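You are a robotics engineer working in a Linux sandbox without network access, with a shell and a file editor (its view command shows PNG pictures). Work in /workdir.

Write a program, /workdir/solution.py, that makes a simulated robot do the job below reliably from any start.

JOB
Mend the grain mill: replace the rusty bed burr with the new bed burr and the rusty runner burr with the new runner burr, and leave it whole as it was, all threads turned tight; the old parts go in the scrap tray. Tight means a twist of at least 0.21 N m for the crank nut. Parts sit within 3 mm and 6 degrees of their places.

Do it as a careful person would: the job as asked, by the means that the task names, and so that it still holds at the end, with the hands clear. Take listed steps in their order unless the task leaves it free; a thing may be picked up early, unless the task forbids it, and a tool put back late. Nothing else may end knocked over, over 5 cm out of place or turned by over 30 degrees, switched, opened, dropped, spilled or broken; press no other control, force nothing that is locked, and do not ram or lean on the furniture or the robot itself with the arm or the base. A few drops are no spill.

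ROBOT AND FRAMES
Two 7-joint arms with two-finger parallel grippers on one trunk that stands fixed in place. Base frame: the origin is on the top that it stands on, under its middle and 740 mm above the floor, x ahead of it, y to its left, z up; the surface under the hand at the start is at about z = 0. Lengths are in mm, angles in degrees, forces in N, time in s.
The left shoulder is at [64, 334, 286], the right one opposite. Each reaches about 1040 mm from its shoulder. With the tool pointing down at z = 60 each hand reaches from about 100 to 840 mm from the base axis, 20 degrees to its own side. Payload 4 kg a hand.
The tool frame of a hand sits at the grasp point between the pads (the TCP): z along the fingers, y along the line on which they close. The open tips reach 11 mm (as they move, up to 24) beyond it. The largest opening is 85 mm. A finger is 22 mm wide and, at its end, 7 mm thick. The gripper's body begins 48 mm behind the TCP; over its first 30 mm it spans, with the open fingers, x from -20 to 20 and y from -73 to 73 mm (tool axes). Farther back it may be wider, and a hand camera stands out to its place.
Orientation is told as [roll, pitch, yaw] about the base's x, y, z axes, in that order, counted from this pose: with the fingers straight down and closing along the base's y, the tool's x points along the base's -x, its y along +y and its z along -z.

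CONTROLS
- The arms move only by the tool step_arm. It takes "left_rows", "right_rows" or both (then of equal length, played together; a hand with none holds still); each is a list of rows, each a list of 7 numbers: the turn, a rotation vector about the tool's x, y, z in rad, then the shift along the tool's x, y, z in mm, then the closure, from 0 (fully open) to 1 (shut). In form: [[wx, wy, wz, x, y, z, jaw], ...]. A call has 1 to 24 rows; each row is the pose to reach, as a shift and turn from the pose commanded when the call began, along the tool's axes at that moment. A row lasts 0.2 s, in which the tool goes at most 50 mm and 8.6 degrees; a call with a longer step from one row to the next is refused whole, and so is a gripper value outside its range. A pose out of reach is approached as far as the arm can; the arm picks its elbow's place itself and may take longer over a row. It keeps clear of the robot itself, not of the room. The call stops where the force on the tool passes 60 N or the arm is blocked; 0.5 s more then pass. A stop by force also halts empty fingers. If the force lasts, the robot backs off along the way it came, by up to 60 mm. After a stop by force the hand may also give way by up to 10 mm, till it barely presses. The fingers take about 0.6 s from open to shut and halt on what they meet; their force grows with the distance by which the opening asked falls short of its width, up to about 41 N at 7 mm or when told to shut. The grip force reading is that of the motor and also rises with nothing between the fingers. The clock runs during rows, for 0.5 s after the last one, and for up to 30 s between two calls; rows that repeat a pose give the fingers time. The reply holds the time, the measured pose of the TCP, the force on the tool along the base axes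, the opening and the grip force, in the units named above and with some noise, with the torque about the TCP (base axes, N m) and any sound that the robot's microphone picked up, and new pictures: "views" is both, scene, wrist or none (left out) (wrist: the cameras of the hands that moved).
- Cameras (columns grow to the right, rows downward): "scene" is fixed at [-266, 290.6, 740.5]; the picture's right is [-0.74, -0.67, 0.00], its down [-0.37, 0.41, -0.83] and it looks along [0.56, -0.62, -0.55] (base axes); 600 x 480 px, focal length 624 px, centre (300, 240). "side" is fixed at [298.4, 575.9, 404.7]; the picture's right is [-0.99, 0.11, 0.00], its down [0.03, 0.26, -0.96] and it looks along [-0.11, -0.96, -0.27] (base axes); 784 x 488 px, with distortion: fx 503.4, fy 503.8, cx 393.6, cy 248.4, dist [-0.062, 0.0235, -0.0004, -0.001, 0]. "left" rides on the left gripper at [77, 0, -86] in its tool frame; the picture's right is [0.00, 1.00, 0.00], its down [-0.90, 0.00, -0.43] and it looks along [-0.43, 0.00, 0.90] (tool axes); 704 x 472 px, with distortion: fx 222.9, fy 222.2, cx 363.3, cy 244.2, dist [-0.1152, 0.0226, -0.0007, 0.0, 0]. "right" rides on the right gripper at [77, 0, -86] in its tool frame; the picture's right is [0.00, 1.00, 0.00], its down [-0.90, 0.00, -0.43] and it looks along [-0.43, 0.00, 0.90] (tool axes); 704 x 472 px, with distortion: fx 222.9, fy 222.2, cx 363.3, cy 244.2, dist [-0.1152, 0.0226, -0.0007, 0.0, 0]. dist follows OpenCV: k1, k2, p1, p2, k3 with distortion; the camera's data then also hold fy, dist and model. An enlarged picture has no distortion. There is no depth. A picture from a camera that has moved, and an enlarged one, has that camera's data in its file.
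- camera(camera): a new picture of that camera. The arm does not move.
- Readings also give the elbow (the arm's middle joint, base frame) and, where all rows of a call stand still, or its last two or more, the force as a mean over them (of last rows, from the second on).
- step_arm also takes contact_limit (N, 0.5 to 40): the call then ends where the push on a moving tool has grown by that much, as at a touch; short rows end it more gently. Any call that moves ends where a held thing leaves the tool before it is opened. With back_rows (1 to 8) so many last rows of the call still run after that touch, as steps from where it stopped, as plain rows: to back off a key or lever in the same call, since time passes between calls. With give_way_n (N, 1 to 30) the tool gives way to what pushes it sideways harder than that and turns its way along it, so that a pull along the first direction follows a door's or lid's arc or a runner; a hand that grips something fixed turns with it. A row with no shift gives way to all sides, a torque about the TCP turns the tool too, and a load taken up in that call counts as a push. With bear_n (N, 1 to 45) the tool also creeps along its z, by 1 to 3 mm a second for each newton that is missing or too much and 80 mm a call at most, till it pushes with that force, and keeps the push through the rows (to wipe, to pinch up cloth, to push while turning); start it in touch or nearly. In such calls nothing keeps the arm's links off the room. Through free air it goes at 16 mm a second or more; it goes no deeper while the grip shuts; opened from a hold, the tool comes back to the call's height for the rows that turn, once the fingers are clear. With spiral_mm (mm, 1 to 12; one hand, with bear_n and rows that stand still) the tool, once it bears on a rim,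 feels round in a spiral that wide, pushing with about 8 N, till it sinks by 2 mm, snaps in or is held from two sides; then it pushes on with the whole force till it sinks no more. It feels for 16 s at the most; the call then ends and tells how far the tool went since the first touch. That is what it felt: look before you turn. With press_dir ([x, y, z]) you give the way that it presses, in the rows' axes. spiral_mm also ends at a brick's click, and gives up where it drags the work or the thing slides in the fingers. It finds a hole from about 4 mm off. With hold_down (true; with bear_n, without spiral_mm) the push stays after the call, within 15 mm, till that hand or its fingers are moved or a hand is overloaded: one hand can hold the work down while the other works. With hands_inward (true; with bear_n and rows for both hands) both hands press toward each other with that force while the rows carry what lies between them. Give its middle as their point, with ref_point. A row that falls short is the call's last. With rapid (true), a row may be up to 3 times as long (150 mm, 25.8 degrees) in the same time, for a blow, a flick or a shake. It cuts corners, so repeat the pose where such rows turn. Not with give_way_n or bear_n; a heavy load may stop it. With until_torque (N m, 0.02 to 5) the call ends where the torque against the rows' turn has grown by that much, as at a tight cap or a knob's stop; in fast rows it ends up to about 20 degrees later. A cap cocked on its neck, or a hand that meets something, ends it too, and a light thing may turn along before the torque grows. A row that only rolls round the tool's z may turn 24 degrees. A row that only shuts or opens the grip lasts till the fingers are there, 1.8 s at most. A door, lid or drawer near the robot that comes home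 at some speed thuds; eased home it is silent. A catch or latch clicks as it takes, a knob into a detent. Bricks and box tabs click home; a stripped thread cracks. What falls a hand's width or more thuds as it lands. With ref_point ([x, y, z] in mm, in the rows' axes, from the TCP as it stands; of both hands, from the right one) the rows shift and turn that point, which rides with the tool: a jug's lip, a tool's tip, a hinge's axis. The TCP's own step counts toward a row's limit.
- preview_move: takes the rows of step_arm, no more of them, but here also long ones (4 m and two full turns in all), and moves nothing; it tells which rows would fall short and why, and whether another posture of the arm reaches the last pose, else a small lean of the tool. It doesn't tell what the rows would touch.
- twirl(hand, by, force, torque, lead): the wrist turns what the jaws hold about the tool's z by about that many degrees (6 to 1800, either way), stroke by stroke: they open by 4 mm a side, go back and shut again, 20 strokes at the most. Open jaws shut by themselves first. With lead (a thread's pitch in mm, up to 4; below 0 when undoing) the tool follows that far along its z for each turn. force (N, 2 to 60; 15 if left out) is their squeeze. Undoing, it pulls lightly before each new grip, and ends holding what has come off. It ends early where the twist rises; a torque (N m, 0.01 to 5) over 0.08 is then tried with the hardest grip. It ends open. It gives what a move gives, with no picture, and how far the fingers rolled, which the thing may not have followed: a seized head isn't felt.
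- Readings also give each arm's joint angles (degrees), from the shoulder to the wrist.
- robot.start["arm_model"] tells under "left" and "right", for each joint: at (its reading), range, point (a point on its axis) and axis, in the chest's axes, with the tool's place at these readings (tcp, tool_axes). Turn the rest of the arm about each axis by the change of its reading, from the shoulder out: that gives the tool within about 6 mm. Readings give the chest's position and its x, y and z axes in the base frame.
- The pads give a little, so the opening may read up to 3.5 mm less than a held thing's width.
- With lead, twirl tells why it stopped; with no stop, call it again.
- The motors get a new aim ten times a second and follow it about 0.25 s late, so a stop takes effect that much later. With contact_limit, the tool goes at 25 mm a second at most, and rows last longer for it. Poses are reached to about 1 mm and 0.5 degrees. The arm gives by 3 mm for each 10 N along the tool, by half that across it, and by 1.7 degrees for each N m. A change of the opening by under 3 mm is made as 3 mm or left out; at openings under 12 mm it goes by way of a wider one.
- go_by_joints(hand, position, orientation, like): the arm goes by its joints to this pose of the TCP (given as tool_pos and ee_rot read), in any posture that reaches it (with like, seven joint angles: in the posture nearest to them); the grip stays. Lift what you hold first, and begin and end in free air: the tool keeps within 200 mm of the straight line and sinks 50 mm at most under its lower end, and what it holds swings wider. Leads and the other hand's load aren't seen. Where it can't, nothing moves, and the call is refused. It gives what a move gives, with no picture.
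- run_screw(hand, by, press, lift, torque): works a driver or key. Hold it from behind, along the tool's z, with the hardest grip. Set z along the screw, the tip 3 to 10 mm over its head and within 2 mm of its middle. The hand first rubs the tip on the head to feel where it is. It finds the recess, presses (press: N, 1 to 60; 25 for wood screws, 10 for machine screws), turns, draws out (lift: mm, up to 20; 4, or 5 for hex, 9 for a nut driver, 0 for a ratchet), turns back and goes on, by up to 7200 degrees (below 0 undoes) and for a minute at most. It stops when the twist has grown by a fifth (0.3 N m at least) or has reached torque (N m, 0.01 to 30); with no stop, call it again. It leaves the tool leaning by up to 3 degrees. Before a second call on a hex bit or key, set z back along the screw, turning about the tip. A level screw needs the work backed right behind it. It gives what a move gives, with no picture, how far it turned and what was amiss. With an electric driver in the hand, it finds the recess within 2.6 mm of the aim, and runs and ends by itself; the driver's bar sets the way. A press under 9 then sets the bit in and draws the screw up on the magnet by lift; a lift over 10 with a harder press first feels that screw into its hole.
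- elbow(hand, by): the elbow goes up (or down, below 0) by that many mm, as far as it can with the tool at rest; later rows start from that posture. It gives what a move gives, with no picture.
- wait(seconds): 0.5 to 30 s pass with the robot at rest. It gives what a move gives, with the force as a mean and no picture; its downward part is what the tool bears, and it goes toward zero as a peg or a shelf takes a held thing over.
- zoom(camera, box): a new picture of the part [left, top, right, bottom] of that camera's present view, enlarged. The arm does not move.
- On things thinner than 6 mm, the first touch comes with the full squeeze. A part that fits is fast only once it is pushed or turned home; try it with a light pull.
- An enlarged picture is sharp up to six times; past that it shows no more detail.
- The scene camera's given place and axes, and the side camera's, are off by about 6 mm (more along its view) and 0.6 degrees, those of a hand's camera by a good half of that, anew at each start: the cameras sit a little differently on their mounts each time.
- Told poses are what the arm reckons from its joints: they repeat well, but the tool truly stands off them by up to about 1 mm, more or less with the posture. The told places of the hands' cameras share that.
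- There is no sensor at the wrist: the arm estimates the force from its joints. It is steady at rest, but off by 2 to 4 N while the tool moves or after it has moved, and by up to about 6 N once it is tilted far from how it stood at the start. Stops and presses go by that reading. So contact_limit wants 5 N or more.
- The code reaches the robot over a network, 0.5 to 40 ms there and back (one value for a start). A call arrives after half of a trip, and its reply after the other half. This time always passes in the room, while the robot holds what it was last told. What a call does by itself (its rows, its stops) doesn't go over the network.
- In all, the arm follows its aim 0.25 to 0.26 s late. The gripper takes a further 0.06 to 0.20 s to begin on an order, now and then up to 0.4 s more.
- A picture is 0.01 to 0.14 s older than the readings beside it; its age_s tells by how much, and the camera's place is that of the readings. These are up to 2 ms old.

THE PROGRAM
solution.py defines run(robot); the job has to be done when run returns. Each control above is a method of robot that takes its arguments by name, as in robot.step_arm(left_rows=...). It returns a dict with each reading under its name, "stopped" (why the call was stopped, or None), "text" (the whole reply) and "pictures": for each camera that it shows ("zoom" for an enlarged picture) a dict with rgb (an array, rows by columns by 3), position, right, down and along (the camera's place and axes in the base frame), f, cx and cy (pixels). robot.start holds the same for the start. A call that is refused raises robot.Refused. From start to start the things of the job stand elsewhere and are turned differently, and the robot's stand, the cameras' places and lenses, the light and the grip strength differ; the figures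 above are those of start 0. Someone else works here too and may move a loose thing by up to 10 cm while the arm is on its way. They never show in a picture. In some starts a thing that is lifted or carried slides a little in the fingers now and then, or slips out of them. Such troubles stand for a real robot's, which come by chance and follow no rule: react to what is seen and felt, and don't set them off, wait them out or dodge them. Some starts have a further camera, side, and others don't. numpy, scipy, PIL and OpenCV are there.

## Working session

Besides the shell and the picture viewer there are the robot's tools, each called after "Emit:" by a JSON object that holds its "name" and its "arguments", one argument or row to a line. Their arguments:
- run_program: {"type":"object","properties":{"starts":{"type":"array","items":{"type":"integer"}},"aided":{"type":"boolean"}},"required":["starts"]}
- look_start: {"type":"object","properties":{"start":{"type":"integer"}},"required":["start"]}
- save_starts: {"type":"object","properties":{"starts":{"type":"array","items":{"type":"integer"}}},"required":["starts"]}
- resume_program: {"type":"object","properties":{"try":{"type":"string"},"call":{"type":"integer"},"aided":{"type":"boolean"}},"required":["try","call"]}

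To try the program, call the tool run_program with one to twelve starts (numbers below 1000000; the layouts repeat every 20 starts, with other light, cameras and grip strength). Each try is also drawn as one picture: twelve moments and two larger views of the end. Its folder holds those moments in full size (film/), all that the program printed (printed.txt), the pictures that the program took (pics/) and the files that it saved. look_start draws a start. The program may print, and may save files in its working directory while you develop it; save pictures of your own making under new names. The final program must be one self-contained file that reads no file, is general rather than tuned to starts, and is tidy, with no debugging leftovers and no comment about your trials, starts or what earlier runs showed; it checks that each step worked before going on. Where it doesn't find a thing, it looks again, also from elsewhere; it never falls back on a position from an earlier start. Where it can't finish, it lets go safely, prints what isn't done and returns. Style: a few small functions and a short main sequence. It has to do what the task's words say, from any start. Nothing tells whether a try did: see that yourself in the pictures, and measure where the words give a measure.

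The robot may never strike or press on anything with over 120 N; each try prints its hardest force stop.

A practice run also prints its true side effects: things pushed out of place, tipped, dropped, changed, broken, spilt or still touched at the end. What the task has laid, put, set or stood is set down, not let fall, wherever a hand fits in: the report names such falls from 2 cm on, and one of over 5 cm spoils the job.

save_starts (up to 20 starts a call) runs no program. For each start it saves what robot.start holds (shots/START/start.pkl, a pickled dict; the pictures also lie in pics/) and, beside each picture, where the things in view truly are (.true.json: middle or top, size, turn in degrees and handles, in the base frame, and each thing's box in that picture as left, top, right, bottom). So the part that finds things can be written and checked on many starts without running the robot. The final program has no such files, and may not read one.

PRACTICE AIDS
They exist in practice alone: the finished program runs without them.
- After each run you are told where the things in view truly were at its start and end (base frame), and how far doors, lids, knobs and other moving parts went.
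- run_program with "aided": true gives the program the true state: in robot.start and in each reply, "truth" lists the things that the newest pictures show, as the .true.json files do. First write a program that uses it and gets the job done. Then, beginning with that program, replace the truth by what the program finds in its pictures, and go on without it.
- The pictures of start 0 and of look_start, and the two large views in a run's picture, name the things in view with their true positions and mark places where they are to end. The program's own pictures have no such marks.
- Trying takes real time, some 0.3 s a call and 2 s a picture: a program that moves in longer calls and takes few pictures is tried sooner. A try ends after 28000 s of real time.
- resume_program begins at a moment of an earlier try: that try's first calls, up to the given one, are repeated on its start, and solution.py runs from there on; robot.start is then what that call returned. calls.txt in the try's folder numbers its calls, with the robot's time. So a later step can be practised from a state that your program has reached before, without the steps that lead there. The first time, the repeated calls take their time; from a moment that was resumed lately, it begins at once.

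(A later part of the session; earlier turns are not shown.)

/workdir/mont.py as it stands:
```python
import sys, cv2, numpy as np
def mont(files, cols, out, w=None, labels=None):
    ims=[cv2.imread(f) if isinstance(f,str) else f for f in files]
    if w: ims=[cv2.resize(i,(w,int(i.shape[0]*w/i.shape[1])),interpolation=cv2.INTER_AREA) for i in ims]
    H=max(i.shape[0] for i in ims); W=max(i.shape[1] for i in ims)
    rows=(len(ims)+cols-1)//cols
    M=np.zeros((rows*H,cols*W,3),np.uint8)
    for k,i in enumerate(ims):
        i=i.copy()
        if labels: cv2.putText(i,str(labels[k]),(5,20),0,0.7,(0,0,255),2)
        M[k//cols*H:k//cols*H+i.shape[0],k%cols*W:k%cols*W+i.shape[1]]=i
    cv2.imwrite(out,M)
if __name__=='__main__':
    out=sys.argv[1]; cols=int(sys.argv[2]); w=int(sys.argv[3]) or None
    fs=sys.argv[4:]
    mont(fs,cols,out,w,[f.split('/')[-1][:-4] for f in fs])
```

View /workdir/tmp/all_scene.png

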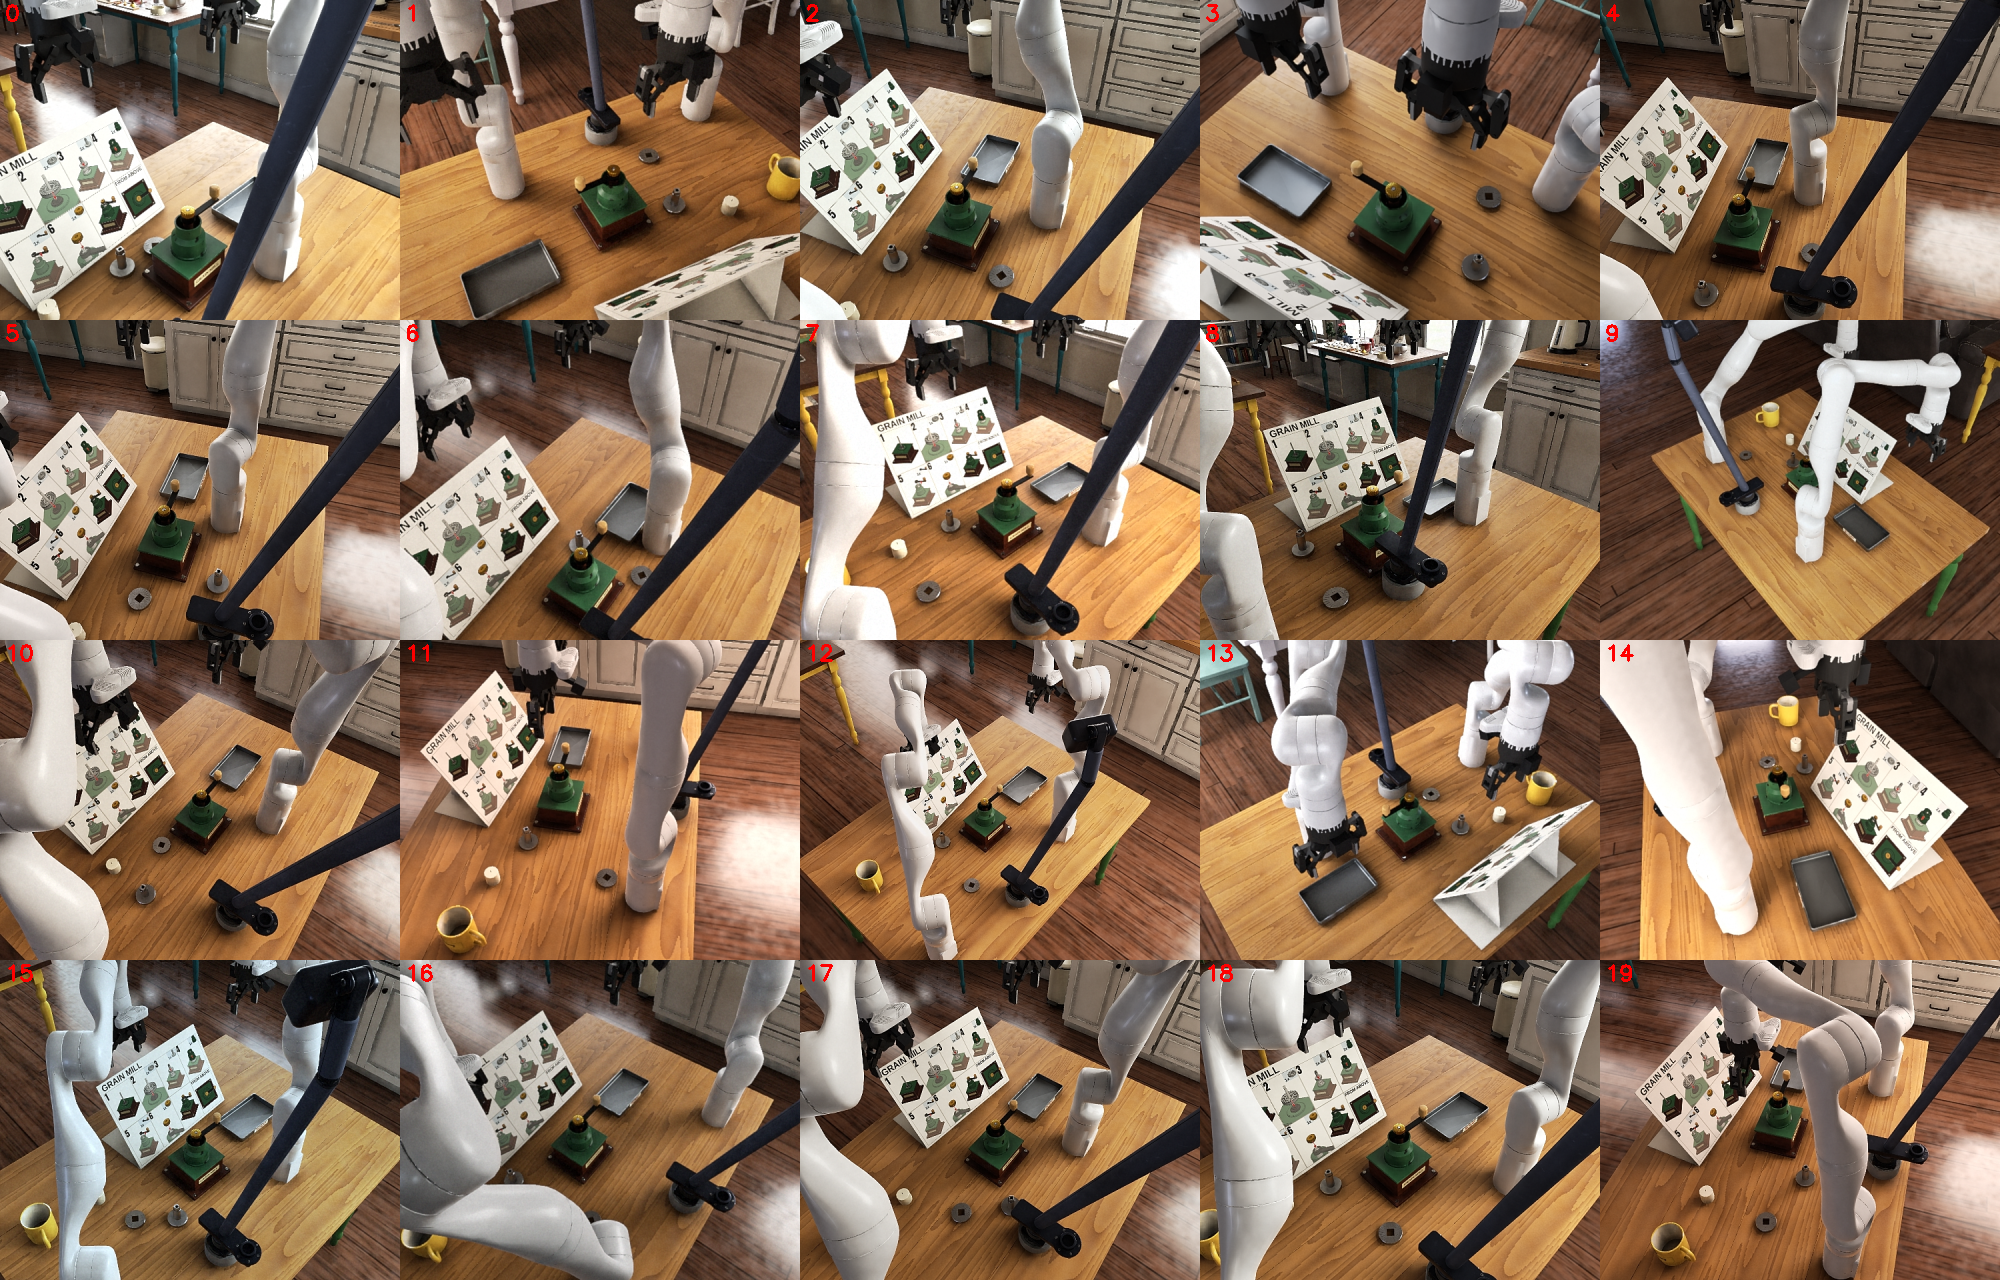

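View /workdir/tmp/all_left.png

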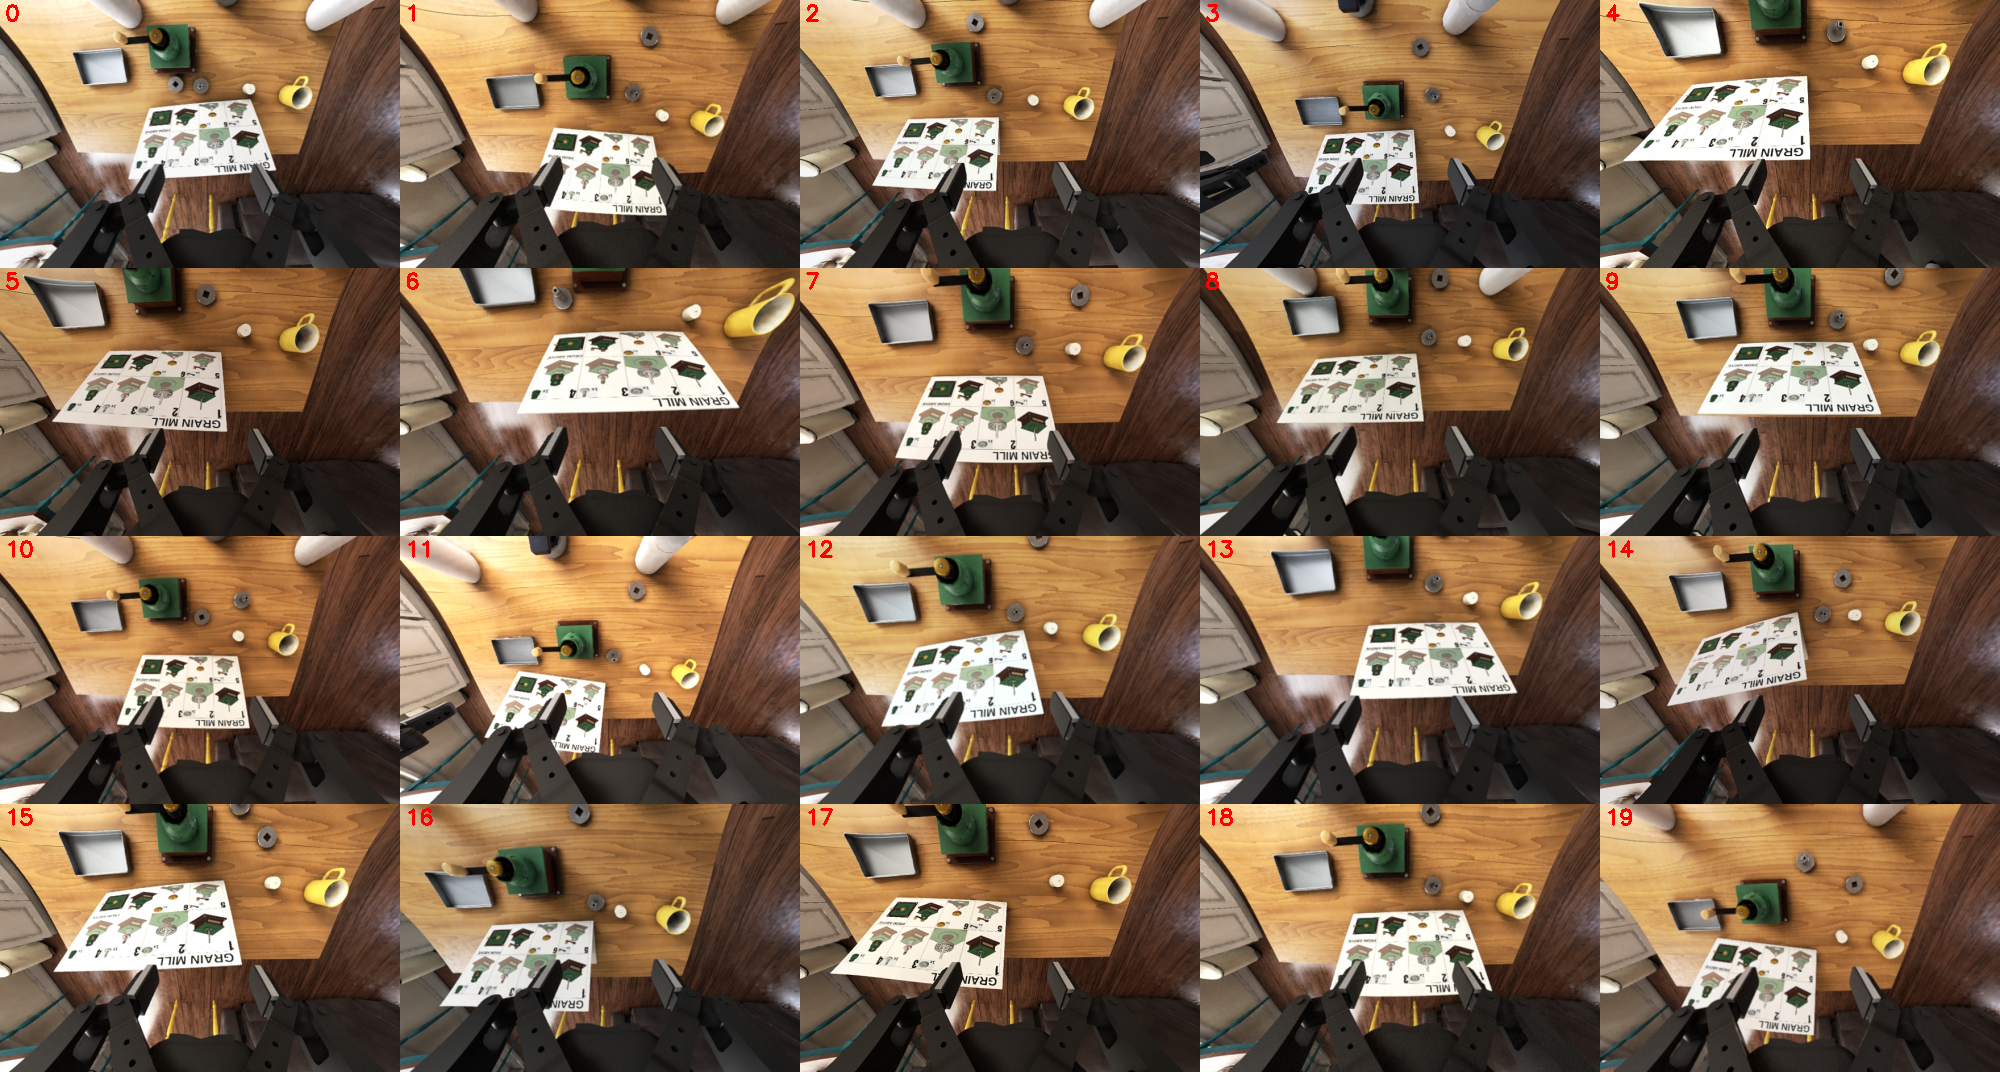

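```bash
cd /workdir; cat > lib0.py <<'E'
import numpy as np, cv2
from scipy.spatial.transform import Rotation as Rot
R0=np.diag([-1.,1,-1])
def rpy(r,p,y): return Rot.from_euler('xyz',[r,p,y],degrees=True).as_matrix()@R0
class Arm:
    def __init__(s,robot,side):
        s.r=robot; s.side=side; s.last=robot.start; s.jaw=float(np.clip(1-robot.start[side+'_grip_width']/85,0,1))
        if robot.start[side+'_finger_force']>8: s.jaw=1.0
    @property
    def p(s): return np.array(s.last[s.side+'_tool_pos'],float)
    @property
    def R(s): return rpy(*s.last[s.side+'_ee_rot'])
    def show(s,tag=''):
        l=s.last;d=s.side
        print(tag,'t',l['t'],'p',l[d+'_tool_pos'],'r',l[d+'_ee_rot'],'F',l[d+'_contact_force'],'T',l[d+'_wrist_torque'],'w',l[d+'_grip_width'],'gf',l[d+'_finger_force'],'q',l[d+'_joint angles'],'stop',l['stopped'])
    def step(s,rows,**k):
        s.last=s.r.step_arm(**{s.side+'_rows':[list(map(float,r)) for r in rows]},**k); return s.last
    def go(s,p=None,R=None,jaw=None,v=45,w=8,hold=1,**k):
        p=s.p if p is None else np.array(p,float); R=s.R if R is None else R
        if jaw is not None: s.jaw=jaw
        while True:
            d=s.R.T@(p-s.p); rv=Rot.from_matrix(s.R.T@R).as_rotvec()
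            n=max(1,int(np.ceil(np.linalg.norm(d)/v)),int(np.ceil(np.degrees(np.linalg.norm(rv))/w)))
            m=min(n,24-hold)
            rows=[[*(rv*i/n),*(d*i/n),s.jaw] for i in range(1,m+1)]
            rows+=[rows[-1]]*hold
            s.step(rows,**k)
            if m==n or s.last['stopped']: return s.last
    def grip(s,jaw,n=4):
        s.jaw=jaw; return s.step([[0,0,0,0,0,0,jaw]]*n)
def proj(pic,P):
    P=np.atleast_2d(P)-np.array(pic['position'])
    x=P@np.array(pic['right']);y=P@np.array(pic['down']);z=P@np.array(pic['along'])
    x=x/z;y=y/z
    if pic.get('dist') is not None:
        k1,k2,p1,p2,k3=pic['dist'];r2=x*x+y*y;g=1+k1*r2+k2*r2*r2+k3*r2**3
        x,y=x*g+2*p1*x*y+p2*(r2+2*x*x),y*g+p1*(r2+2*y*y)+2*p2*x*y
    return np.stack([pic['cx']+pic['f']*x,pic['cy']+pic.get('fy',pic['f'])*y],1)
def zoomat(robot,cam,pic,P,half):
    u,v=proj(pic,P)[0]
    return robot.zoom(camera=cam,box=[int(u-half),int(v-half),int(u+half),int(v+half)])
E
cat > ex1.py <<'E'
def run(robot):
    L=Arm(robot,'left'); Rr=Arm(robot,'right')
    r=L.go([330,-85,330],rpy(0,-15,0),views='wrist'); L.show()
    print(r['text']); print({k:(v if k!='rgb' else v.shape) for k,v in r['pictures']['left'].items()})
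    pic=r['pictures']['left']
    for P,h in [([475,-85,133],150),([510,60,190],45),([510,-30,190],45),([510,-130,190],45),([500,-230,190],45),([430,60,70],45),([430,-30,70],45),([420,-130,70],45),([420,-230,70],45)]:
        z=zoomat(robot,'left',pic,P,h)
    print(z['text']); print({k:(v if k!='rgb' else v.shape) for k,v in z['pictures']['zoom'].items()})
    r=L.go([260,-130,300],rpy(0,0,0),views='wrist'); L.show(); pic=r['pictures']['left']
    zoomat(robot,'left',pic,[190,-180,150],90)
    zoomat(robot,'left',pic,[190,-180,185],35)
    zoomat(robot,'left',pic,[305,-182,6],25)
    zoomat(robot,'left',pic,[311,-84,34],25)
    pic=robot.start['pictures']['side']
    zoomat(robot,'side',pic,[190,-180,150],50)
    zoomat(robot,'side',pic,[311,-84,34],35)
    pic=robot.start['pictures']['scene']
    zoomat(robot,'scene',pic,[190,-180,150],50)
    zoomat(robot,'scene',pic,[311,-84,34],35)
E
cat lib0.py ex1.py > solution.py
```

```text
(no output)
```

Emit:
{"name": "run_program", "arguments": {
  "starts": [0],
  "aided": true
}}

```text
start 0: the program ran to its end; ended at 3 s after 19 calls; force stops 0; side effects: none; picture: runs/002_start0/film.png
truly, at the start (base frame, mm): new bed burr middle [305.0, -182.0, 6.0], turned -132.0 degrees; new runner burr middle [311.0, -84.0, 34.0], turned -96.0 degrees; mill hopper middle [190.0, -180.0, 120.0], turned -90.0 degrees; mill crank middle [190.0, -221.0, 182.0], turned -90.0 degrees; crank nut middle [190.0, -180.0, 181.0], turned -90.0 degrees; rusty runner burr middle [190.0, -180.0, 138.0], turned -90.0 degrees; scrap tray top [230.0, -470.0, 4.0], turned -90.0 degrees; mill leaflet middle [475.0, -85.0, 133.0], turned -85.0 degrees; scrap tray middle [230.0, -470.0, 11.0], turned -90.0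 degrees
truly, at the end (base frame, mm): new bed burr middle [305.0, -182.0, 6.0], turned -132.0 degrees; new runner burr middle [311.0, -84.0, 34.0], turned -96.0 degrees; mill hopper middle [190.0, -180.0, 120.0], turned -90.0 degrees; mill crank middle [190.0, -221.0, 182.0], turned -90.0 degrees; crank nut middle [190.0, -180.0, 181.0], turned -90.0 degrees; rusty runner burr middle [190.0, -180.0, 138.0], turned -90.0 degrees; scrap tray top [230.0, -470.0, 4.0], turned -90.0 degrees; mill leaflet middle [475.0, -85.0, 133.0], turned -85.0 degrees; votive candle middle [320.0, 100.0, 20.0], turned 101.0 degrees; scrap tray middle [230.0, -470.0, 11.0], turned -90.0 degrees
 t 1.4 p [329.3, -84.7, 330.1] r [-0.1, -15.1, 0.0] F [0.6, -1.0, -0.9] T [0.07, 0.01, 0.05] w 85.1 gf 0.1 q [60.9, 20.4, -6.6, 79.3, 16.7, 74.9, 109.5] stop None
t: 1.4
left_tool_pos: [329.3, -84.7, 330.1]
left_ee_rot: [-0.1, -15.1, 0.0]
left_contact_force: [0.6, -1.0, -0.9]
left_wrist_torque: [0.07, 0.01, 0.05]
left_grip_width: 85.1
left_finger_force: 0.1
left_joint angles: [60.9, 20.4, -6.6, 79.3, 16.7, 74.9, 109.5]
left_elbow: [136.0, 205.0, 680.0]
right_tool_pos: [371.2, -505.3, 420.0]
right_ee_rot: [0.0, 0.0, 0.0]
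right_contact_force: [0.0, 0.1, -0.1]
right_wrist_torque: [-0.01, -0.01, 0.0]
right_grip_width: 85.1
right_finger_force: 0.0
right_joint angles: [-2.7, 5.9, 31.1, 80.3, -3.0, 94.7, -146.6]
right_elbow: [106.0, -338.1, 703.9]
left joints allow a turn about the tool's z of: [70.0, -330.0]
chest position: [0.1, 0.0, 285.7]
chest axes: [[1.0, 0.0, 0.0], [0.0, 1.0, 0.0], [0.0, 0.0, 1.0]]
{'position': array([232.1, -83.7, 392.6]), 'right': array([ 0.0015,  1.    , -0.0028]), 'down': array([7.584e-01, 7.000e-04, 6.517e-01]), 'along': array([ 0.6517, -0.0031, -0.7584]), 'f': 222.9, 'cx': 363.3, 'cy': 244.2, 'fy': 222.2, 'dist': array([-0.1152,  0.0226, -0.0007,  0.    ,  0.    ]), 'model': 'radial', 'age_s': 0.033, 'rgb': (472, 704, 3)}
4.96 times; it has an f, cx and cy of its own
{'position': array([232.1, -83.5, 392.7]), 'right': array([ 0.0019,  1.    , -0.0031]), 'down': array([7.587e-01, 6.000e-04, 6.514e-01]), 'along': array([ 0.6515, -0.0035, -0.7587]), 'f': 1105.0, 'cx': 799.6, 'cy': 448.5, 'age_s': 0.033, 'rgb': (474, 704, 3)}
 t 2.8 p [260.4, -130.2, 299.4] r [0.2, 0.0, 0.0] F [1.6, -1.1, -1.1] T [0.07, 0.26, 0.06] w 85.1 gf 0.1 q [59.9, 27.9, -11.0, 71.8, 5.2, 81.1, 109.5] stop None
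```

```bash
cd /workdir; ls runs/002_start0 runs/002_start0/pics; cat runs/002_start0/calls.txt
```

```text
runs/002_start0:
calls.txt
film
film.png
pics
printed.txt
solution.py

runs/002_start0/pics:
000_left.json
000_left.png
000_right.json
000_right.png
000_scene.json
000_scene.png
000_side.json
000_side.png
001_left.json
001_left.png
002_zoom.json
002_zoom.png
003_zoom.json
003_zoom.png
004_zoom.json
004_zoom.png
005_zoom.json
005_zoom.png
006_zoom.json
006_zoom.png
007_zoom.json
007_zoom.png
008_zoom.json
008_zoom.png
009_zoom.json
009_zoom.png
010_zoom.json
010_zoom.png
011_left.json
011_left.png
012_zoom.json
012_zoom.png
013_zoom.json
013_zoom.png
014_zoom.json
014_zoom.png
015_zoom.json
015_zoom.png
016_zoom.json
016_zoom.png
017_zoom.json
017_zoom.png
018_zoom.json
018_zoom.png
019_zoom.json
019_zoom.png
1 1.4 s step_arm
2 1.4 s zoom
3 1.5 s zoom
4 1.5 s zoom
5 1.5 s zoom
6 1.5 s zoom
7 1.6 s zoom
8 1.6 s zoom
9 1.6 s zoom
10 1.6 s zoom
11 2.8 s step_arm
12 2.8 s zoom
13 2.8 s zoom
14 2.8 s zoom
15 2.9 s zoom
16 2.9 s zoom
17 2.9 s zoom
18 2.9 s zoom
19 2.9 s zoom
```

```bash
cd /workdir; python3 -c "
from mont import mont
import cv2
P='runs/002_start0/pics/'
mont([cv2.rotate(cv2.imread(P+f'{i:03d}_zoom.png'),cv2.ROTATE_180) for i in range(3,11)],4,'tmp/a.png')
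mont([P+f'{i:03d}_zoom.png' for i in range(12,20)],4,'tmp/b.png',470)
"
```

```text
(no output)
```

View /workdir/tmp/a.png

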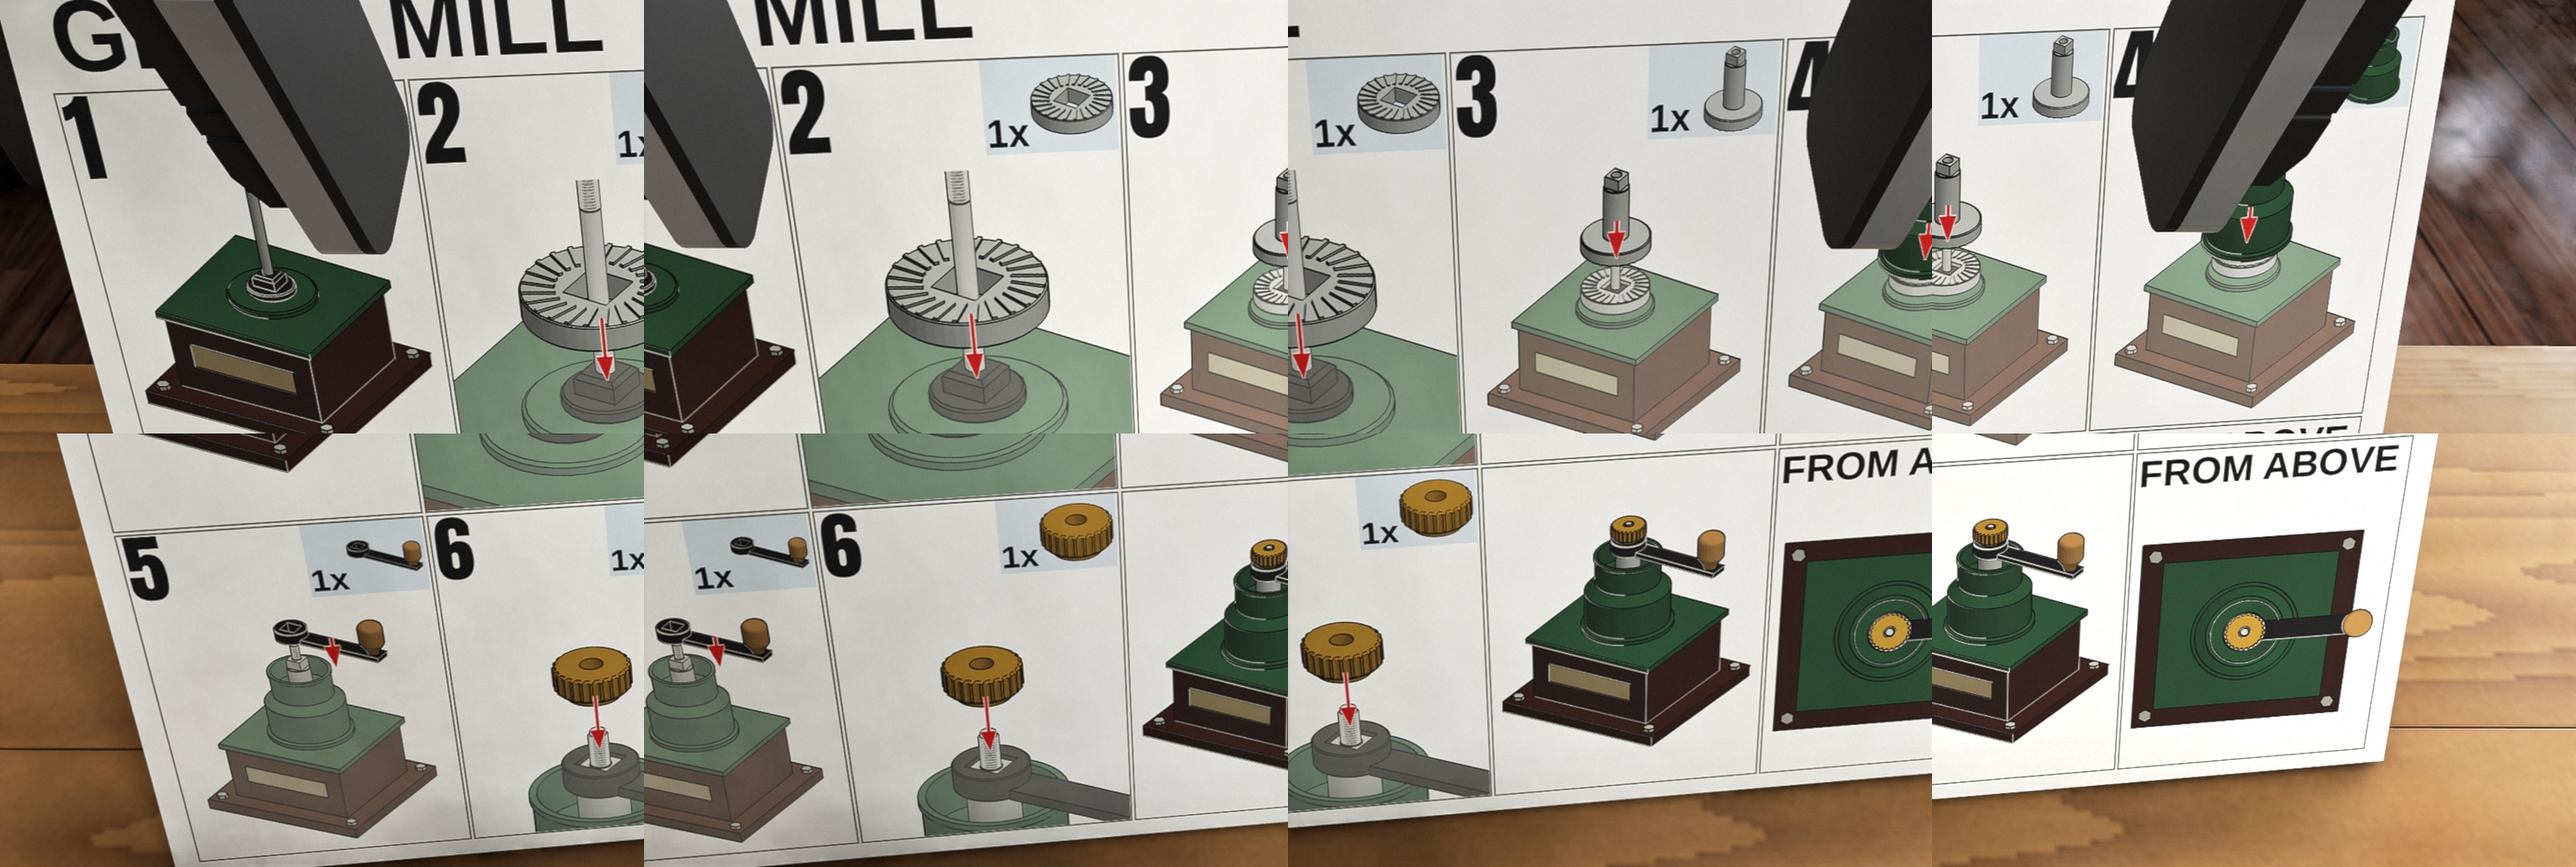

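View /workdir/tmp/b.png

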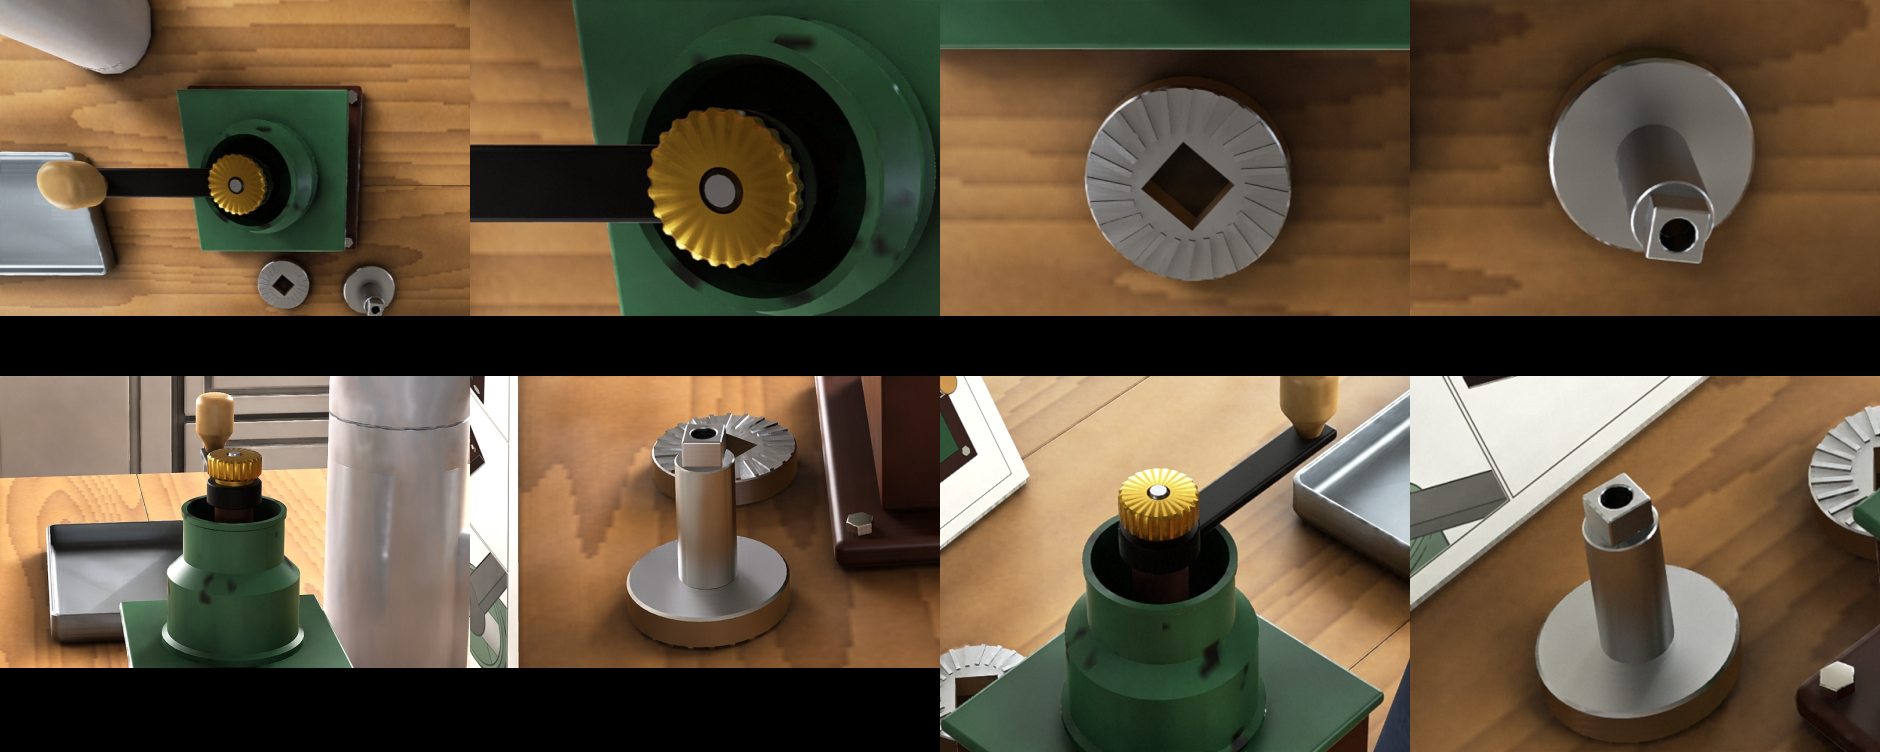

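```bash
cd /workdir; cat > ex2.py <<'E'
def tr(r):
    for t in r.get('truth',[]) if isinstance(r.get('truth'),list) else [r.get('truth')]:
        if t and 'centre' in t and t['name'] not in('mill leaflet','scrap tray','votive candle'): print('    ',t['name'],t['centre'],t['yaw'],t['tilt'])
def run(robot):
    L=Arm(robot,'left'); Rr=Arm(robot,'right')
    print(robot.start['truth'])
    L.go([220,20,300],rpy(0,0,0)); L.go([220,20,50]); L.go([220,20,50]); L.show()
    for j in [0,0.15,0.3,0.5,0.65,0.8,1.0]:
        L.go([220,20,32],rpy(0,0,0),jaw=j,hold=4); L.show('j%.2f'%j)
        L.go([220,20,5],v=2,contact_limit=5,hold=0); L.show('  touch')
    L.go([220,20,300],jaw=0.4)
    L.go([190,-180,260],rpy(0,0,0)); L.go([190,-180,201],rpy(0,0,0));r=L.go([190,-180,201],rpy(0,0,0),views='wrist'); L.show()
    L.grip(1.0,6); L.show('grip')
    r=robot.twirl(hand='left',by=-360,force=30,lead=-1.25); L.last=r; print(r['text']); 
    r=robot.camera(camera='side'); tr(r)
    zoomat(robot,'side',robot.start['pictures']['side'],[190,-180,185],35)
    r=robot.twirl(hand='left',by=-720,force=20,lead=-1.25); L.last=r; print(r['text']); 
    r=zoomat(robot,'side',robot.start['pictures']['side'],[190,-180,185],35); tr(r)
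    r=robot.twirl(hand='left',by=-1080,force=20,lead=-1.25); L.last=r; print(r['text']); 
    r=zoomat(robot,'side',robot.start['pictures']['side'],[190,-180,185],35); tr(r)
E
cat lib0.py ex2.py > solution.py
```

```text
(no output)
```

Emit:
{"name": "run_program", "arguments": {
  "starts": [0],
  "aided": true
}}

```text
start 0: the program ran to its end; ended at 220 s after 29 calls; force stops 0; side effects: none; picture: runs/003_start0/film.png
truly, at the start (base frame, mm): new bed burr middle [305.0, -182.0, 6.0], turned -132.0 degrees; new runner burr middle [311.0, -84.0, 34.0], turned -96.0 degrees; mill hopper middle [190.0, -180.0, 120.0], turned -90.0 degrees; mill crank middle [190.0, -221.0, 182.0], turned -90.0 degrees; crank nut middle [190.0, -180.0, 181.0], turned -90.0 degrees; rusty runner burr middle [190.0, -180.0, 138.0], turned -90.0 degrees; scrap tray top [230.0, -470.0, 4.0], turned -90.0 degrees; mill leaflet middle [475.0, -85.0, 133.0], turned -85.0 degrees; scrap tray middle [230.0, -470.0, 11.0], turned -90.0 degrees
truly, at the end (base frame, mm): new bed burr middle [305.0, -182.0, 6.0], turned -132.0 degrees; new runner burr middle [311.0, -84.0, 34.0], turned -96.0 degrees; mill hopper middle [190.0, -180.0, 120.0], turned -90.0 degrees; mill crank middle [191.0, -221.0, 182.0], turned -89.0 degrees; crank nut middle [190.0, -180.0, 188.0], turned 4.0 degrees; rusty runner burr middle [190.0, -180.0, 138.0], turned -90.0 degrees; scrap tray top [230.0, -470.0, 4.0], turned -90.0 degrees; mill leaflet middle [475.0, -85.0, 133.0], turned -85.0 degrees; scrap tray middle [230.0, -470.0, 11.0], turned -90.0 degrees; votive candle middle [320.0, 100.0, 20.0], turned 101.0 degrees
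s rolled: -360.0
strokes: 4
     new bed burr [305.0, -182.0, 6.0] -132.0 0
     new runner burr [311.0, -84.0, 34.0] -96.0 0
     mill hopper [190.0, -180.0, 120.0] -90.0 0
     mill crank [191.0, -221.0, 182.0] -89.0 1
     crank nut [190.0, -180.0, 183.0] -107.0 0
     rusty runner burr [190.0, -180.0, 138.0] -90.0 0
t: 144.7
left_tool_pos: [190.0, -179.7, 206.2]
left_ee_rot: [0.8, 0.0, 179.0]
left_contact_force: [1.6, -0.1, -0.4]
left_mean force: [1.76, -0.1, -0.36]
left_wrist_torque: [0.04, 0.16, 0.06]
left_grip_width: 42.4
left_finger_force: 0.1
left_joint angles: [76.8, 33.4, 2.3, 79.3, -1.6, 66.6, -73.2]
left_elbow: [118.1, 106.0, 637.0]
right_tool_pos: [371.4, -505.2, 420.0]
right_ee_rot: [0.0, 0.0, 0.0]
right_contact_force: [0.0, 0.0, 0.3]
right_mean force: [0.02, -0.05, 0.16]
right_wrist_torque: [0.01, -0.03, 0.0]
right_grip_width: 85.1
right_finger_force: 0.1
right_joint angles: [-2.7, 5.9, 31.1, 80.3, -3.0, 94.7, -146.6]
right_elbow: [106.0, -338.1, 703.9]
chest position: [0.1, 0.0, 285.7]
chest axes: [[1.0, 0.0, 0.0], [0.0, 1.0, 0.0], [0.0, 0.0, 1.0]]
fingers rolled: -720.0
strokes: 6
     new bed burr [305.0, -182.0, 6.0] -132.0 0
     new runner burr [311.0, -84.0, 34.0] -96.0 0
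     mill hopper [190.0, -180.0, 120.0] -90.0 0
     mill crank [191.0, -221.0, 182.0] -89.0 1
     crank nut [190.0, -180.0, 185.0] -107.0 0
     rusty runner burr [190.0, -180.0, 138.0] -90.0 0
t: 219.7
left_tool_pos: [190.1, -178.9, 209.9]
left_ee_rot: [0.0, -0.8, -70.4]
left_contact_force: [1.5, -1.0, -0.3]
left_mean force: [1.45, -1.06, -0.44]
left_wrist_torque: [0.1, 0.13, 0.02]
left_grip_width: 42.4
left_finger_force: 0.0
left_joint angles: [92.6, 34.8, 29.3, 79.8, -17.4, 69.1, -171.3]
left_elbow: [54.9, 87.0, 629.9]
right_tool_pos: [371.4, -505.2, 420.0]
right_ee_rot: [0.0, 0.0, 0.0]
right_contact_force: [0.1, -0.1, 0.3]
right_mean force: [-0.07, -0.06, 0.22]
right_wrist_torque: [0.03, -0.01, 0.02]
right_grip_width: 85.1
right_finger_force: 0.1
right_joint angles: [-2.7, 5.9, 31.1, 80.3, -3.0, 94.7, -146.6]
right_elbow: [106.0, -338.1, 703.9]
chest position: [0.1, 0.0, 285.7]
chest axes: [[1.0, 0.0, 0.0], [0.0, 1.0, 0.0], [0.0, 0.0, 1.0]]
fingers rolled: -830.0
strokes: 6
     new bed burr [305.0, -182.0, 6.0] -132.0 0
     new runner burr [311.0, -84.0, 34.0] -96.0 0
     mill hopper [190.0, -180.0, 120.0] -90.0 0
     mill crank [191.0, -221.0, 182.0] -89.0 1
     crank nut [190.0, -180.0, 188.0] 4.0 0
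     rusty runner burr [190.0, -180.0, 138.0] -90.0 0
```

```bash
cd /workdir; grep -v -E '^(right_|chest|left_(joint|elbow))' runs/003_start0/printed.txt | cut -c1-220 | head -50; cat runs/003_start0/calls.txt | tail -12; python3 mont.py tmp/a.png 3 0 runs/003_start0/pics/*zoom.png
```

```text
[{'name': 'new bed burr', 'centre': [305.0, -182.0, 6.0], 'size': [58.0, 58.0, 12.0], 'yaw': -132.0, 'tilt': 0, 'foot_top_z': [0.0, 12.0]}, {'name': 'new runner burr', 'centre': [311.0, -84.0, 34.0], 'size': [58.0, 58.0,
 t 4.7 p [220.3, 19.4, 50.5] r [-0.1, -0.1, -0.1] F [1.6, -0.4, -0.1] T [0.02, 0.13, 0.1] w 85.1 gf 0.0 q [56.8, 31.6, -7.7, 124.0, 9.8, 24.7, 107.8] stop None
j0.00 t 6.2 p [220.1, 20.1, 31.7] r [-0.1, -0.1, -0.1] F [0.8, -0.5, -0.3] T [-0.03, 0.09, 0.08] w 85.1 gf 0.1 q [57.5, 34.4, -6.8, 124.8, 10.8, 21.2, 106.9] stop None
  touch t 9.1 p [220.3, 19.7, 11.3] r [0.1, 0.2, -0.1] F [0.9, 1.3, 1.2] T [-0.27, 0.12, 0.11] w 85.1 gf 0.2 q [57.9, 37.6, -6.1, 124.9, 11.7, 18.2, 106.2] stop stopped in row 12 (left hand): the force on the tool change
j0.15 t 10.6 p [219.9, 20.2, 31.8] r [0.0, 0.0, 0.5] F [1.0, 0.1, -2.4] T [-0.05, 0.07, 0.07] w 72.4 gf 0.1 q [57.0, 34.4, -7.3, 124.7, 11.2, 21.5, 106.1] stop None
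  touch t 13.2 p [219.6, 20.3, 16.1] r [0.0, 0.0, 0.4] F [0.0, -1.1, 1.3] T [0.21, -0.01, 0.01] w 72.4 gf 0.2 q [57.8, 36.9, -6.4, 125.1, 12.0, 18.6, 105.3] stop stopped in row 10 (left hand): the force on the tool chang
j0.30 t 14.7 p [220.0, 20.0, 31.5] r [0.0, 0.0, -0.1] F [0.2, 0.0, -2.2] T [0.06, 0.02, -0.07] w 59.3 gf 0.2 q [56.8, 34.5, -7.7, 124.6, 11.8, 21.6, 105.9] stop None
  touch t 16.9 p [220.4, 19.6, 19.6] r [0.0, 0.0, -0.1] F [0.7, -1.4, 1.5] T [0.15, 0.15, 0.07] w 59.3 gf 0.1 q [57.2, 36.4, -7.0, 124.8, 12.5, 19.4, 105.3] stop stopped in row 9 (left hand): the force on the tool change
j0.50 t 18.4 p [220.1, 20.3, 31.8] r [0.0, 0.0, -0.1] F [-0.3, 0.0, -2.4] T [0.02, -0.08, 0.03] w 42.4 gf 0.1 q [56.5, 34.5, -8.0, 124.6, 12.2, 21.6, 105.6] stop None
  touch t 20.2 p [220.4, 20.3, 22.6] r [0.0, 0.0, -0.1] F [0.4, -1.0, 2.0] T [0.15, -0.02, 0.15] w 42.4 gf 0.1 q [56.9, 35.9, -7.4, 124.9, 12.8, 19.9, 105.1] stop stopped in row 7 (left hand): the force on the tool chang
j0.65 t 21.8 p [219.3, 20.1, 31.5] r [0.0, 0.0, -0.1] F [0.7, -0.9, -2.3] T [0.08, -0.01, 0.14] w 29.3 gf 0.0 q [56.6, 34.5, -8.1, 124.7, 12.5, 21.6, 105.1] stop None
  touch t 23.5 p [219.6, 20.3, 24.0] r [0.0, 0.0, 0.0] F [0.4, -1.1, 1.8] T [0.23, 0.03, 0.05] w 29.3 gf 0.1 q [56.8, 35.7, -7.7, 124.9, 13.0, 20.2, 104.8] stop stopped in row 6 (left hand): the force on the tool changed
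j0.80 t 25.0 p [220.2, 19.7, 31.8] r [0.0, 0.0, -0.1] F [0.0, -0.7, -1.9] T [0.15, -0.07, 0.09] w 17.3 gf 0.1 q [56.3, 34.5, -8.3, 124.5, 12.8, 21.7, 105.0] stop None
  touch t 26.7 p [220.1, 20.1, 24.8] r [0.0, 0.0, 0.0] F [0.2, -0.9, 1.7] T [0.21, -0.05, 0.1] w 17.3 gf 0.1 q [56.6, 35.6, -7.9, 124.8, 13.2, 20.3, 104.6] stop stopped in row 6 (left hand): the force on the tool changed
j1.00 t 28.2 p [220.3, 20.0, 31.6] r [0.1, 0.0, -0.1] F [0.3, -0.1, -2.3] T [-0.01, -0.07, 0.07] w 0.0 gf 29.9 q [56.2, 34.6, -8.5, 124.4, 13.0, 21.8, 104.8] stop None
  touch t 29.9 p [220.0, 20.3, 24.4] r [0.1, 0.0, -0.1] F [1.0, 0.4, 1.2] T [0.02, 0.09, 0.07] w 0.0 gf 28.9 q [56.6, 35.7, -8.0, 124.7, 13.5, 20.5, 104.3] stop stopped in row 6 (left hand): the force on the tool changed
 t 35.8 p [189.6, -180.6, 201.2] r [0.2, -0.1, 0.1] F [1.0, 1.1, -0.5] T [-0.14, 0.17, 0.01] w 50.7 gf 0.0 q [65.4, 35.9, -18.0, 77.9, 11.3, 68.1, 95.5] stop None
grip t 37.9 p [189.5, -179.7, 201.4] r [0.3, -0.1, 0.1] F [0.7, 2.9, 0.3] T [-0.02, 0.08, 0.11] w 28.9 gf 40.8 q [65.4, 35.9, -18.0, 78.0, 11.4, 68.2, 95.5] stop None
t: 72.9
left_tool_pos: [190.1, -179.5, 202.5]
left_ee_rot: [0.2, 0.0, 179.4]
left_contact_force: [1.0, -0.3, -1.0]
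left_mean force: [0.99, -0.17, -1.04]
left_wrist_torque: [-0.01, 0.08, 0.05]
left_grip_width: 43.1
left_finger_force: 0.1
fingers rolled: -360.0
strokes: 4
     new bed burr [305.0, -182.0, 6.0] -132.0 0
     new runner burr [311.0, -84.0, 34.0] -96.0 0
     mill hopper [190.0, -180.0, 120.0] -90.0 0
     mill crank [191.0, -221.0, 182.0] -89.0 1
     crank nut [190.0, -180.0, 183.0] -107.0 0
     rusty runner burr [190.0, -180.0, 138.0] -90.0 0
t: 144.7
left_tool_pos: [190.0, -179.7, 206.2]
left_ee_rot: [0.8, 0.0, 179.0]
left_contact_force: [1.6, -0.1, -0.4]
left_mean force: [1.76, -0.1, -0.36]
left_wrist_torque: [0.04, 0.16, 0.06]
left_grip_width: 42.4
left_finger_force: 0.1
fingers rolled: -720.0
strokes: 6
     new bed burr [305.0, -182.0, 6.0] -132.0 0
     new runner burr [311.0, -84.0, 34.0] -96.0 0
     mill hopper [190.0, -180.0, 120.0] -90.0 0
     mill crank [191.0, -221.0, 182.0] -89.0 1
     crank nut [190.0, -180.0, 185.0] -107.0 0
     rusty runner burr [190.0, -180.0, 138.0] -90.0 0
18 32.0 s step_arm
19 33.7 s step_arm
20 34.8 s step_arm
21 35.8 s step_arm
22 37.9 s step_arm
23 72.9 s twirl
24 72.9 s camera
25 73.0 s zoom
26 144.7 s twirl
27 144.8 s zoom
28 219.7 s twirl
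29 219.7 s zoom
```

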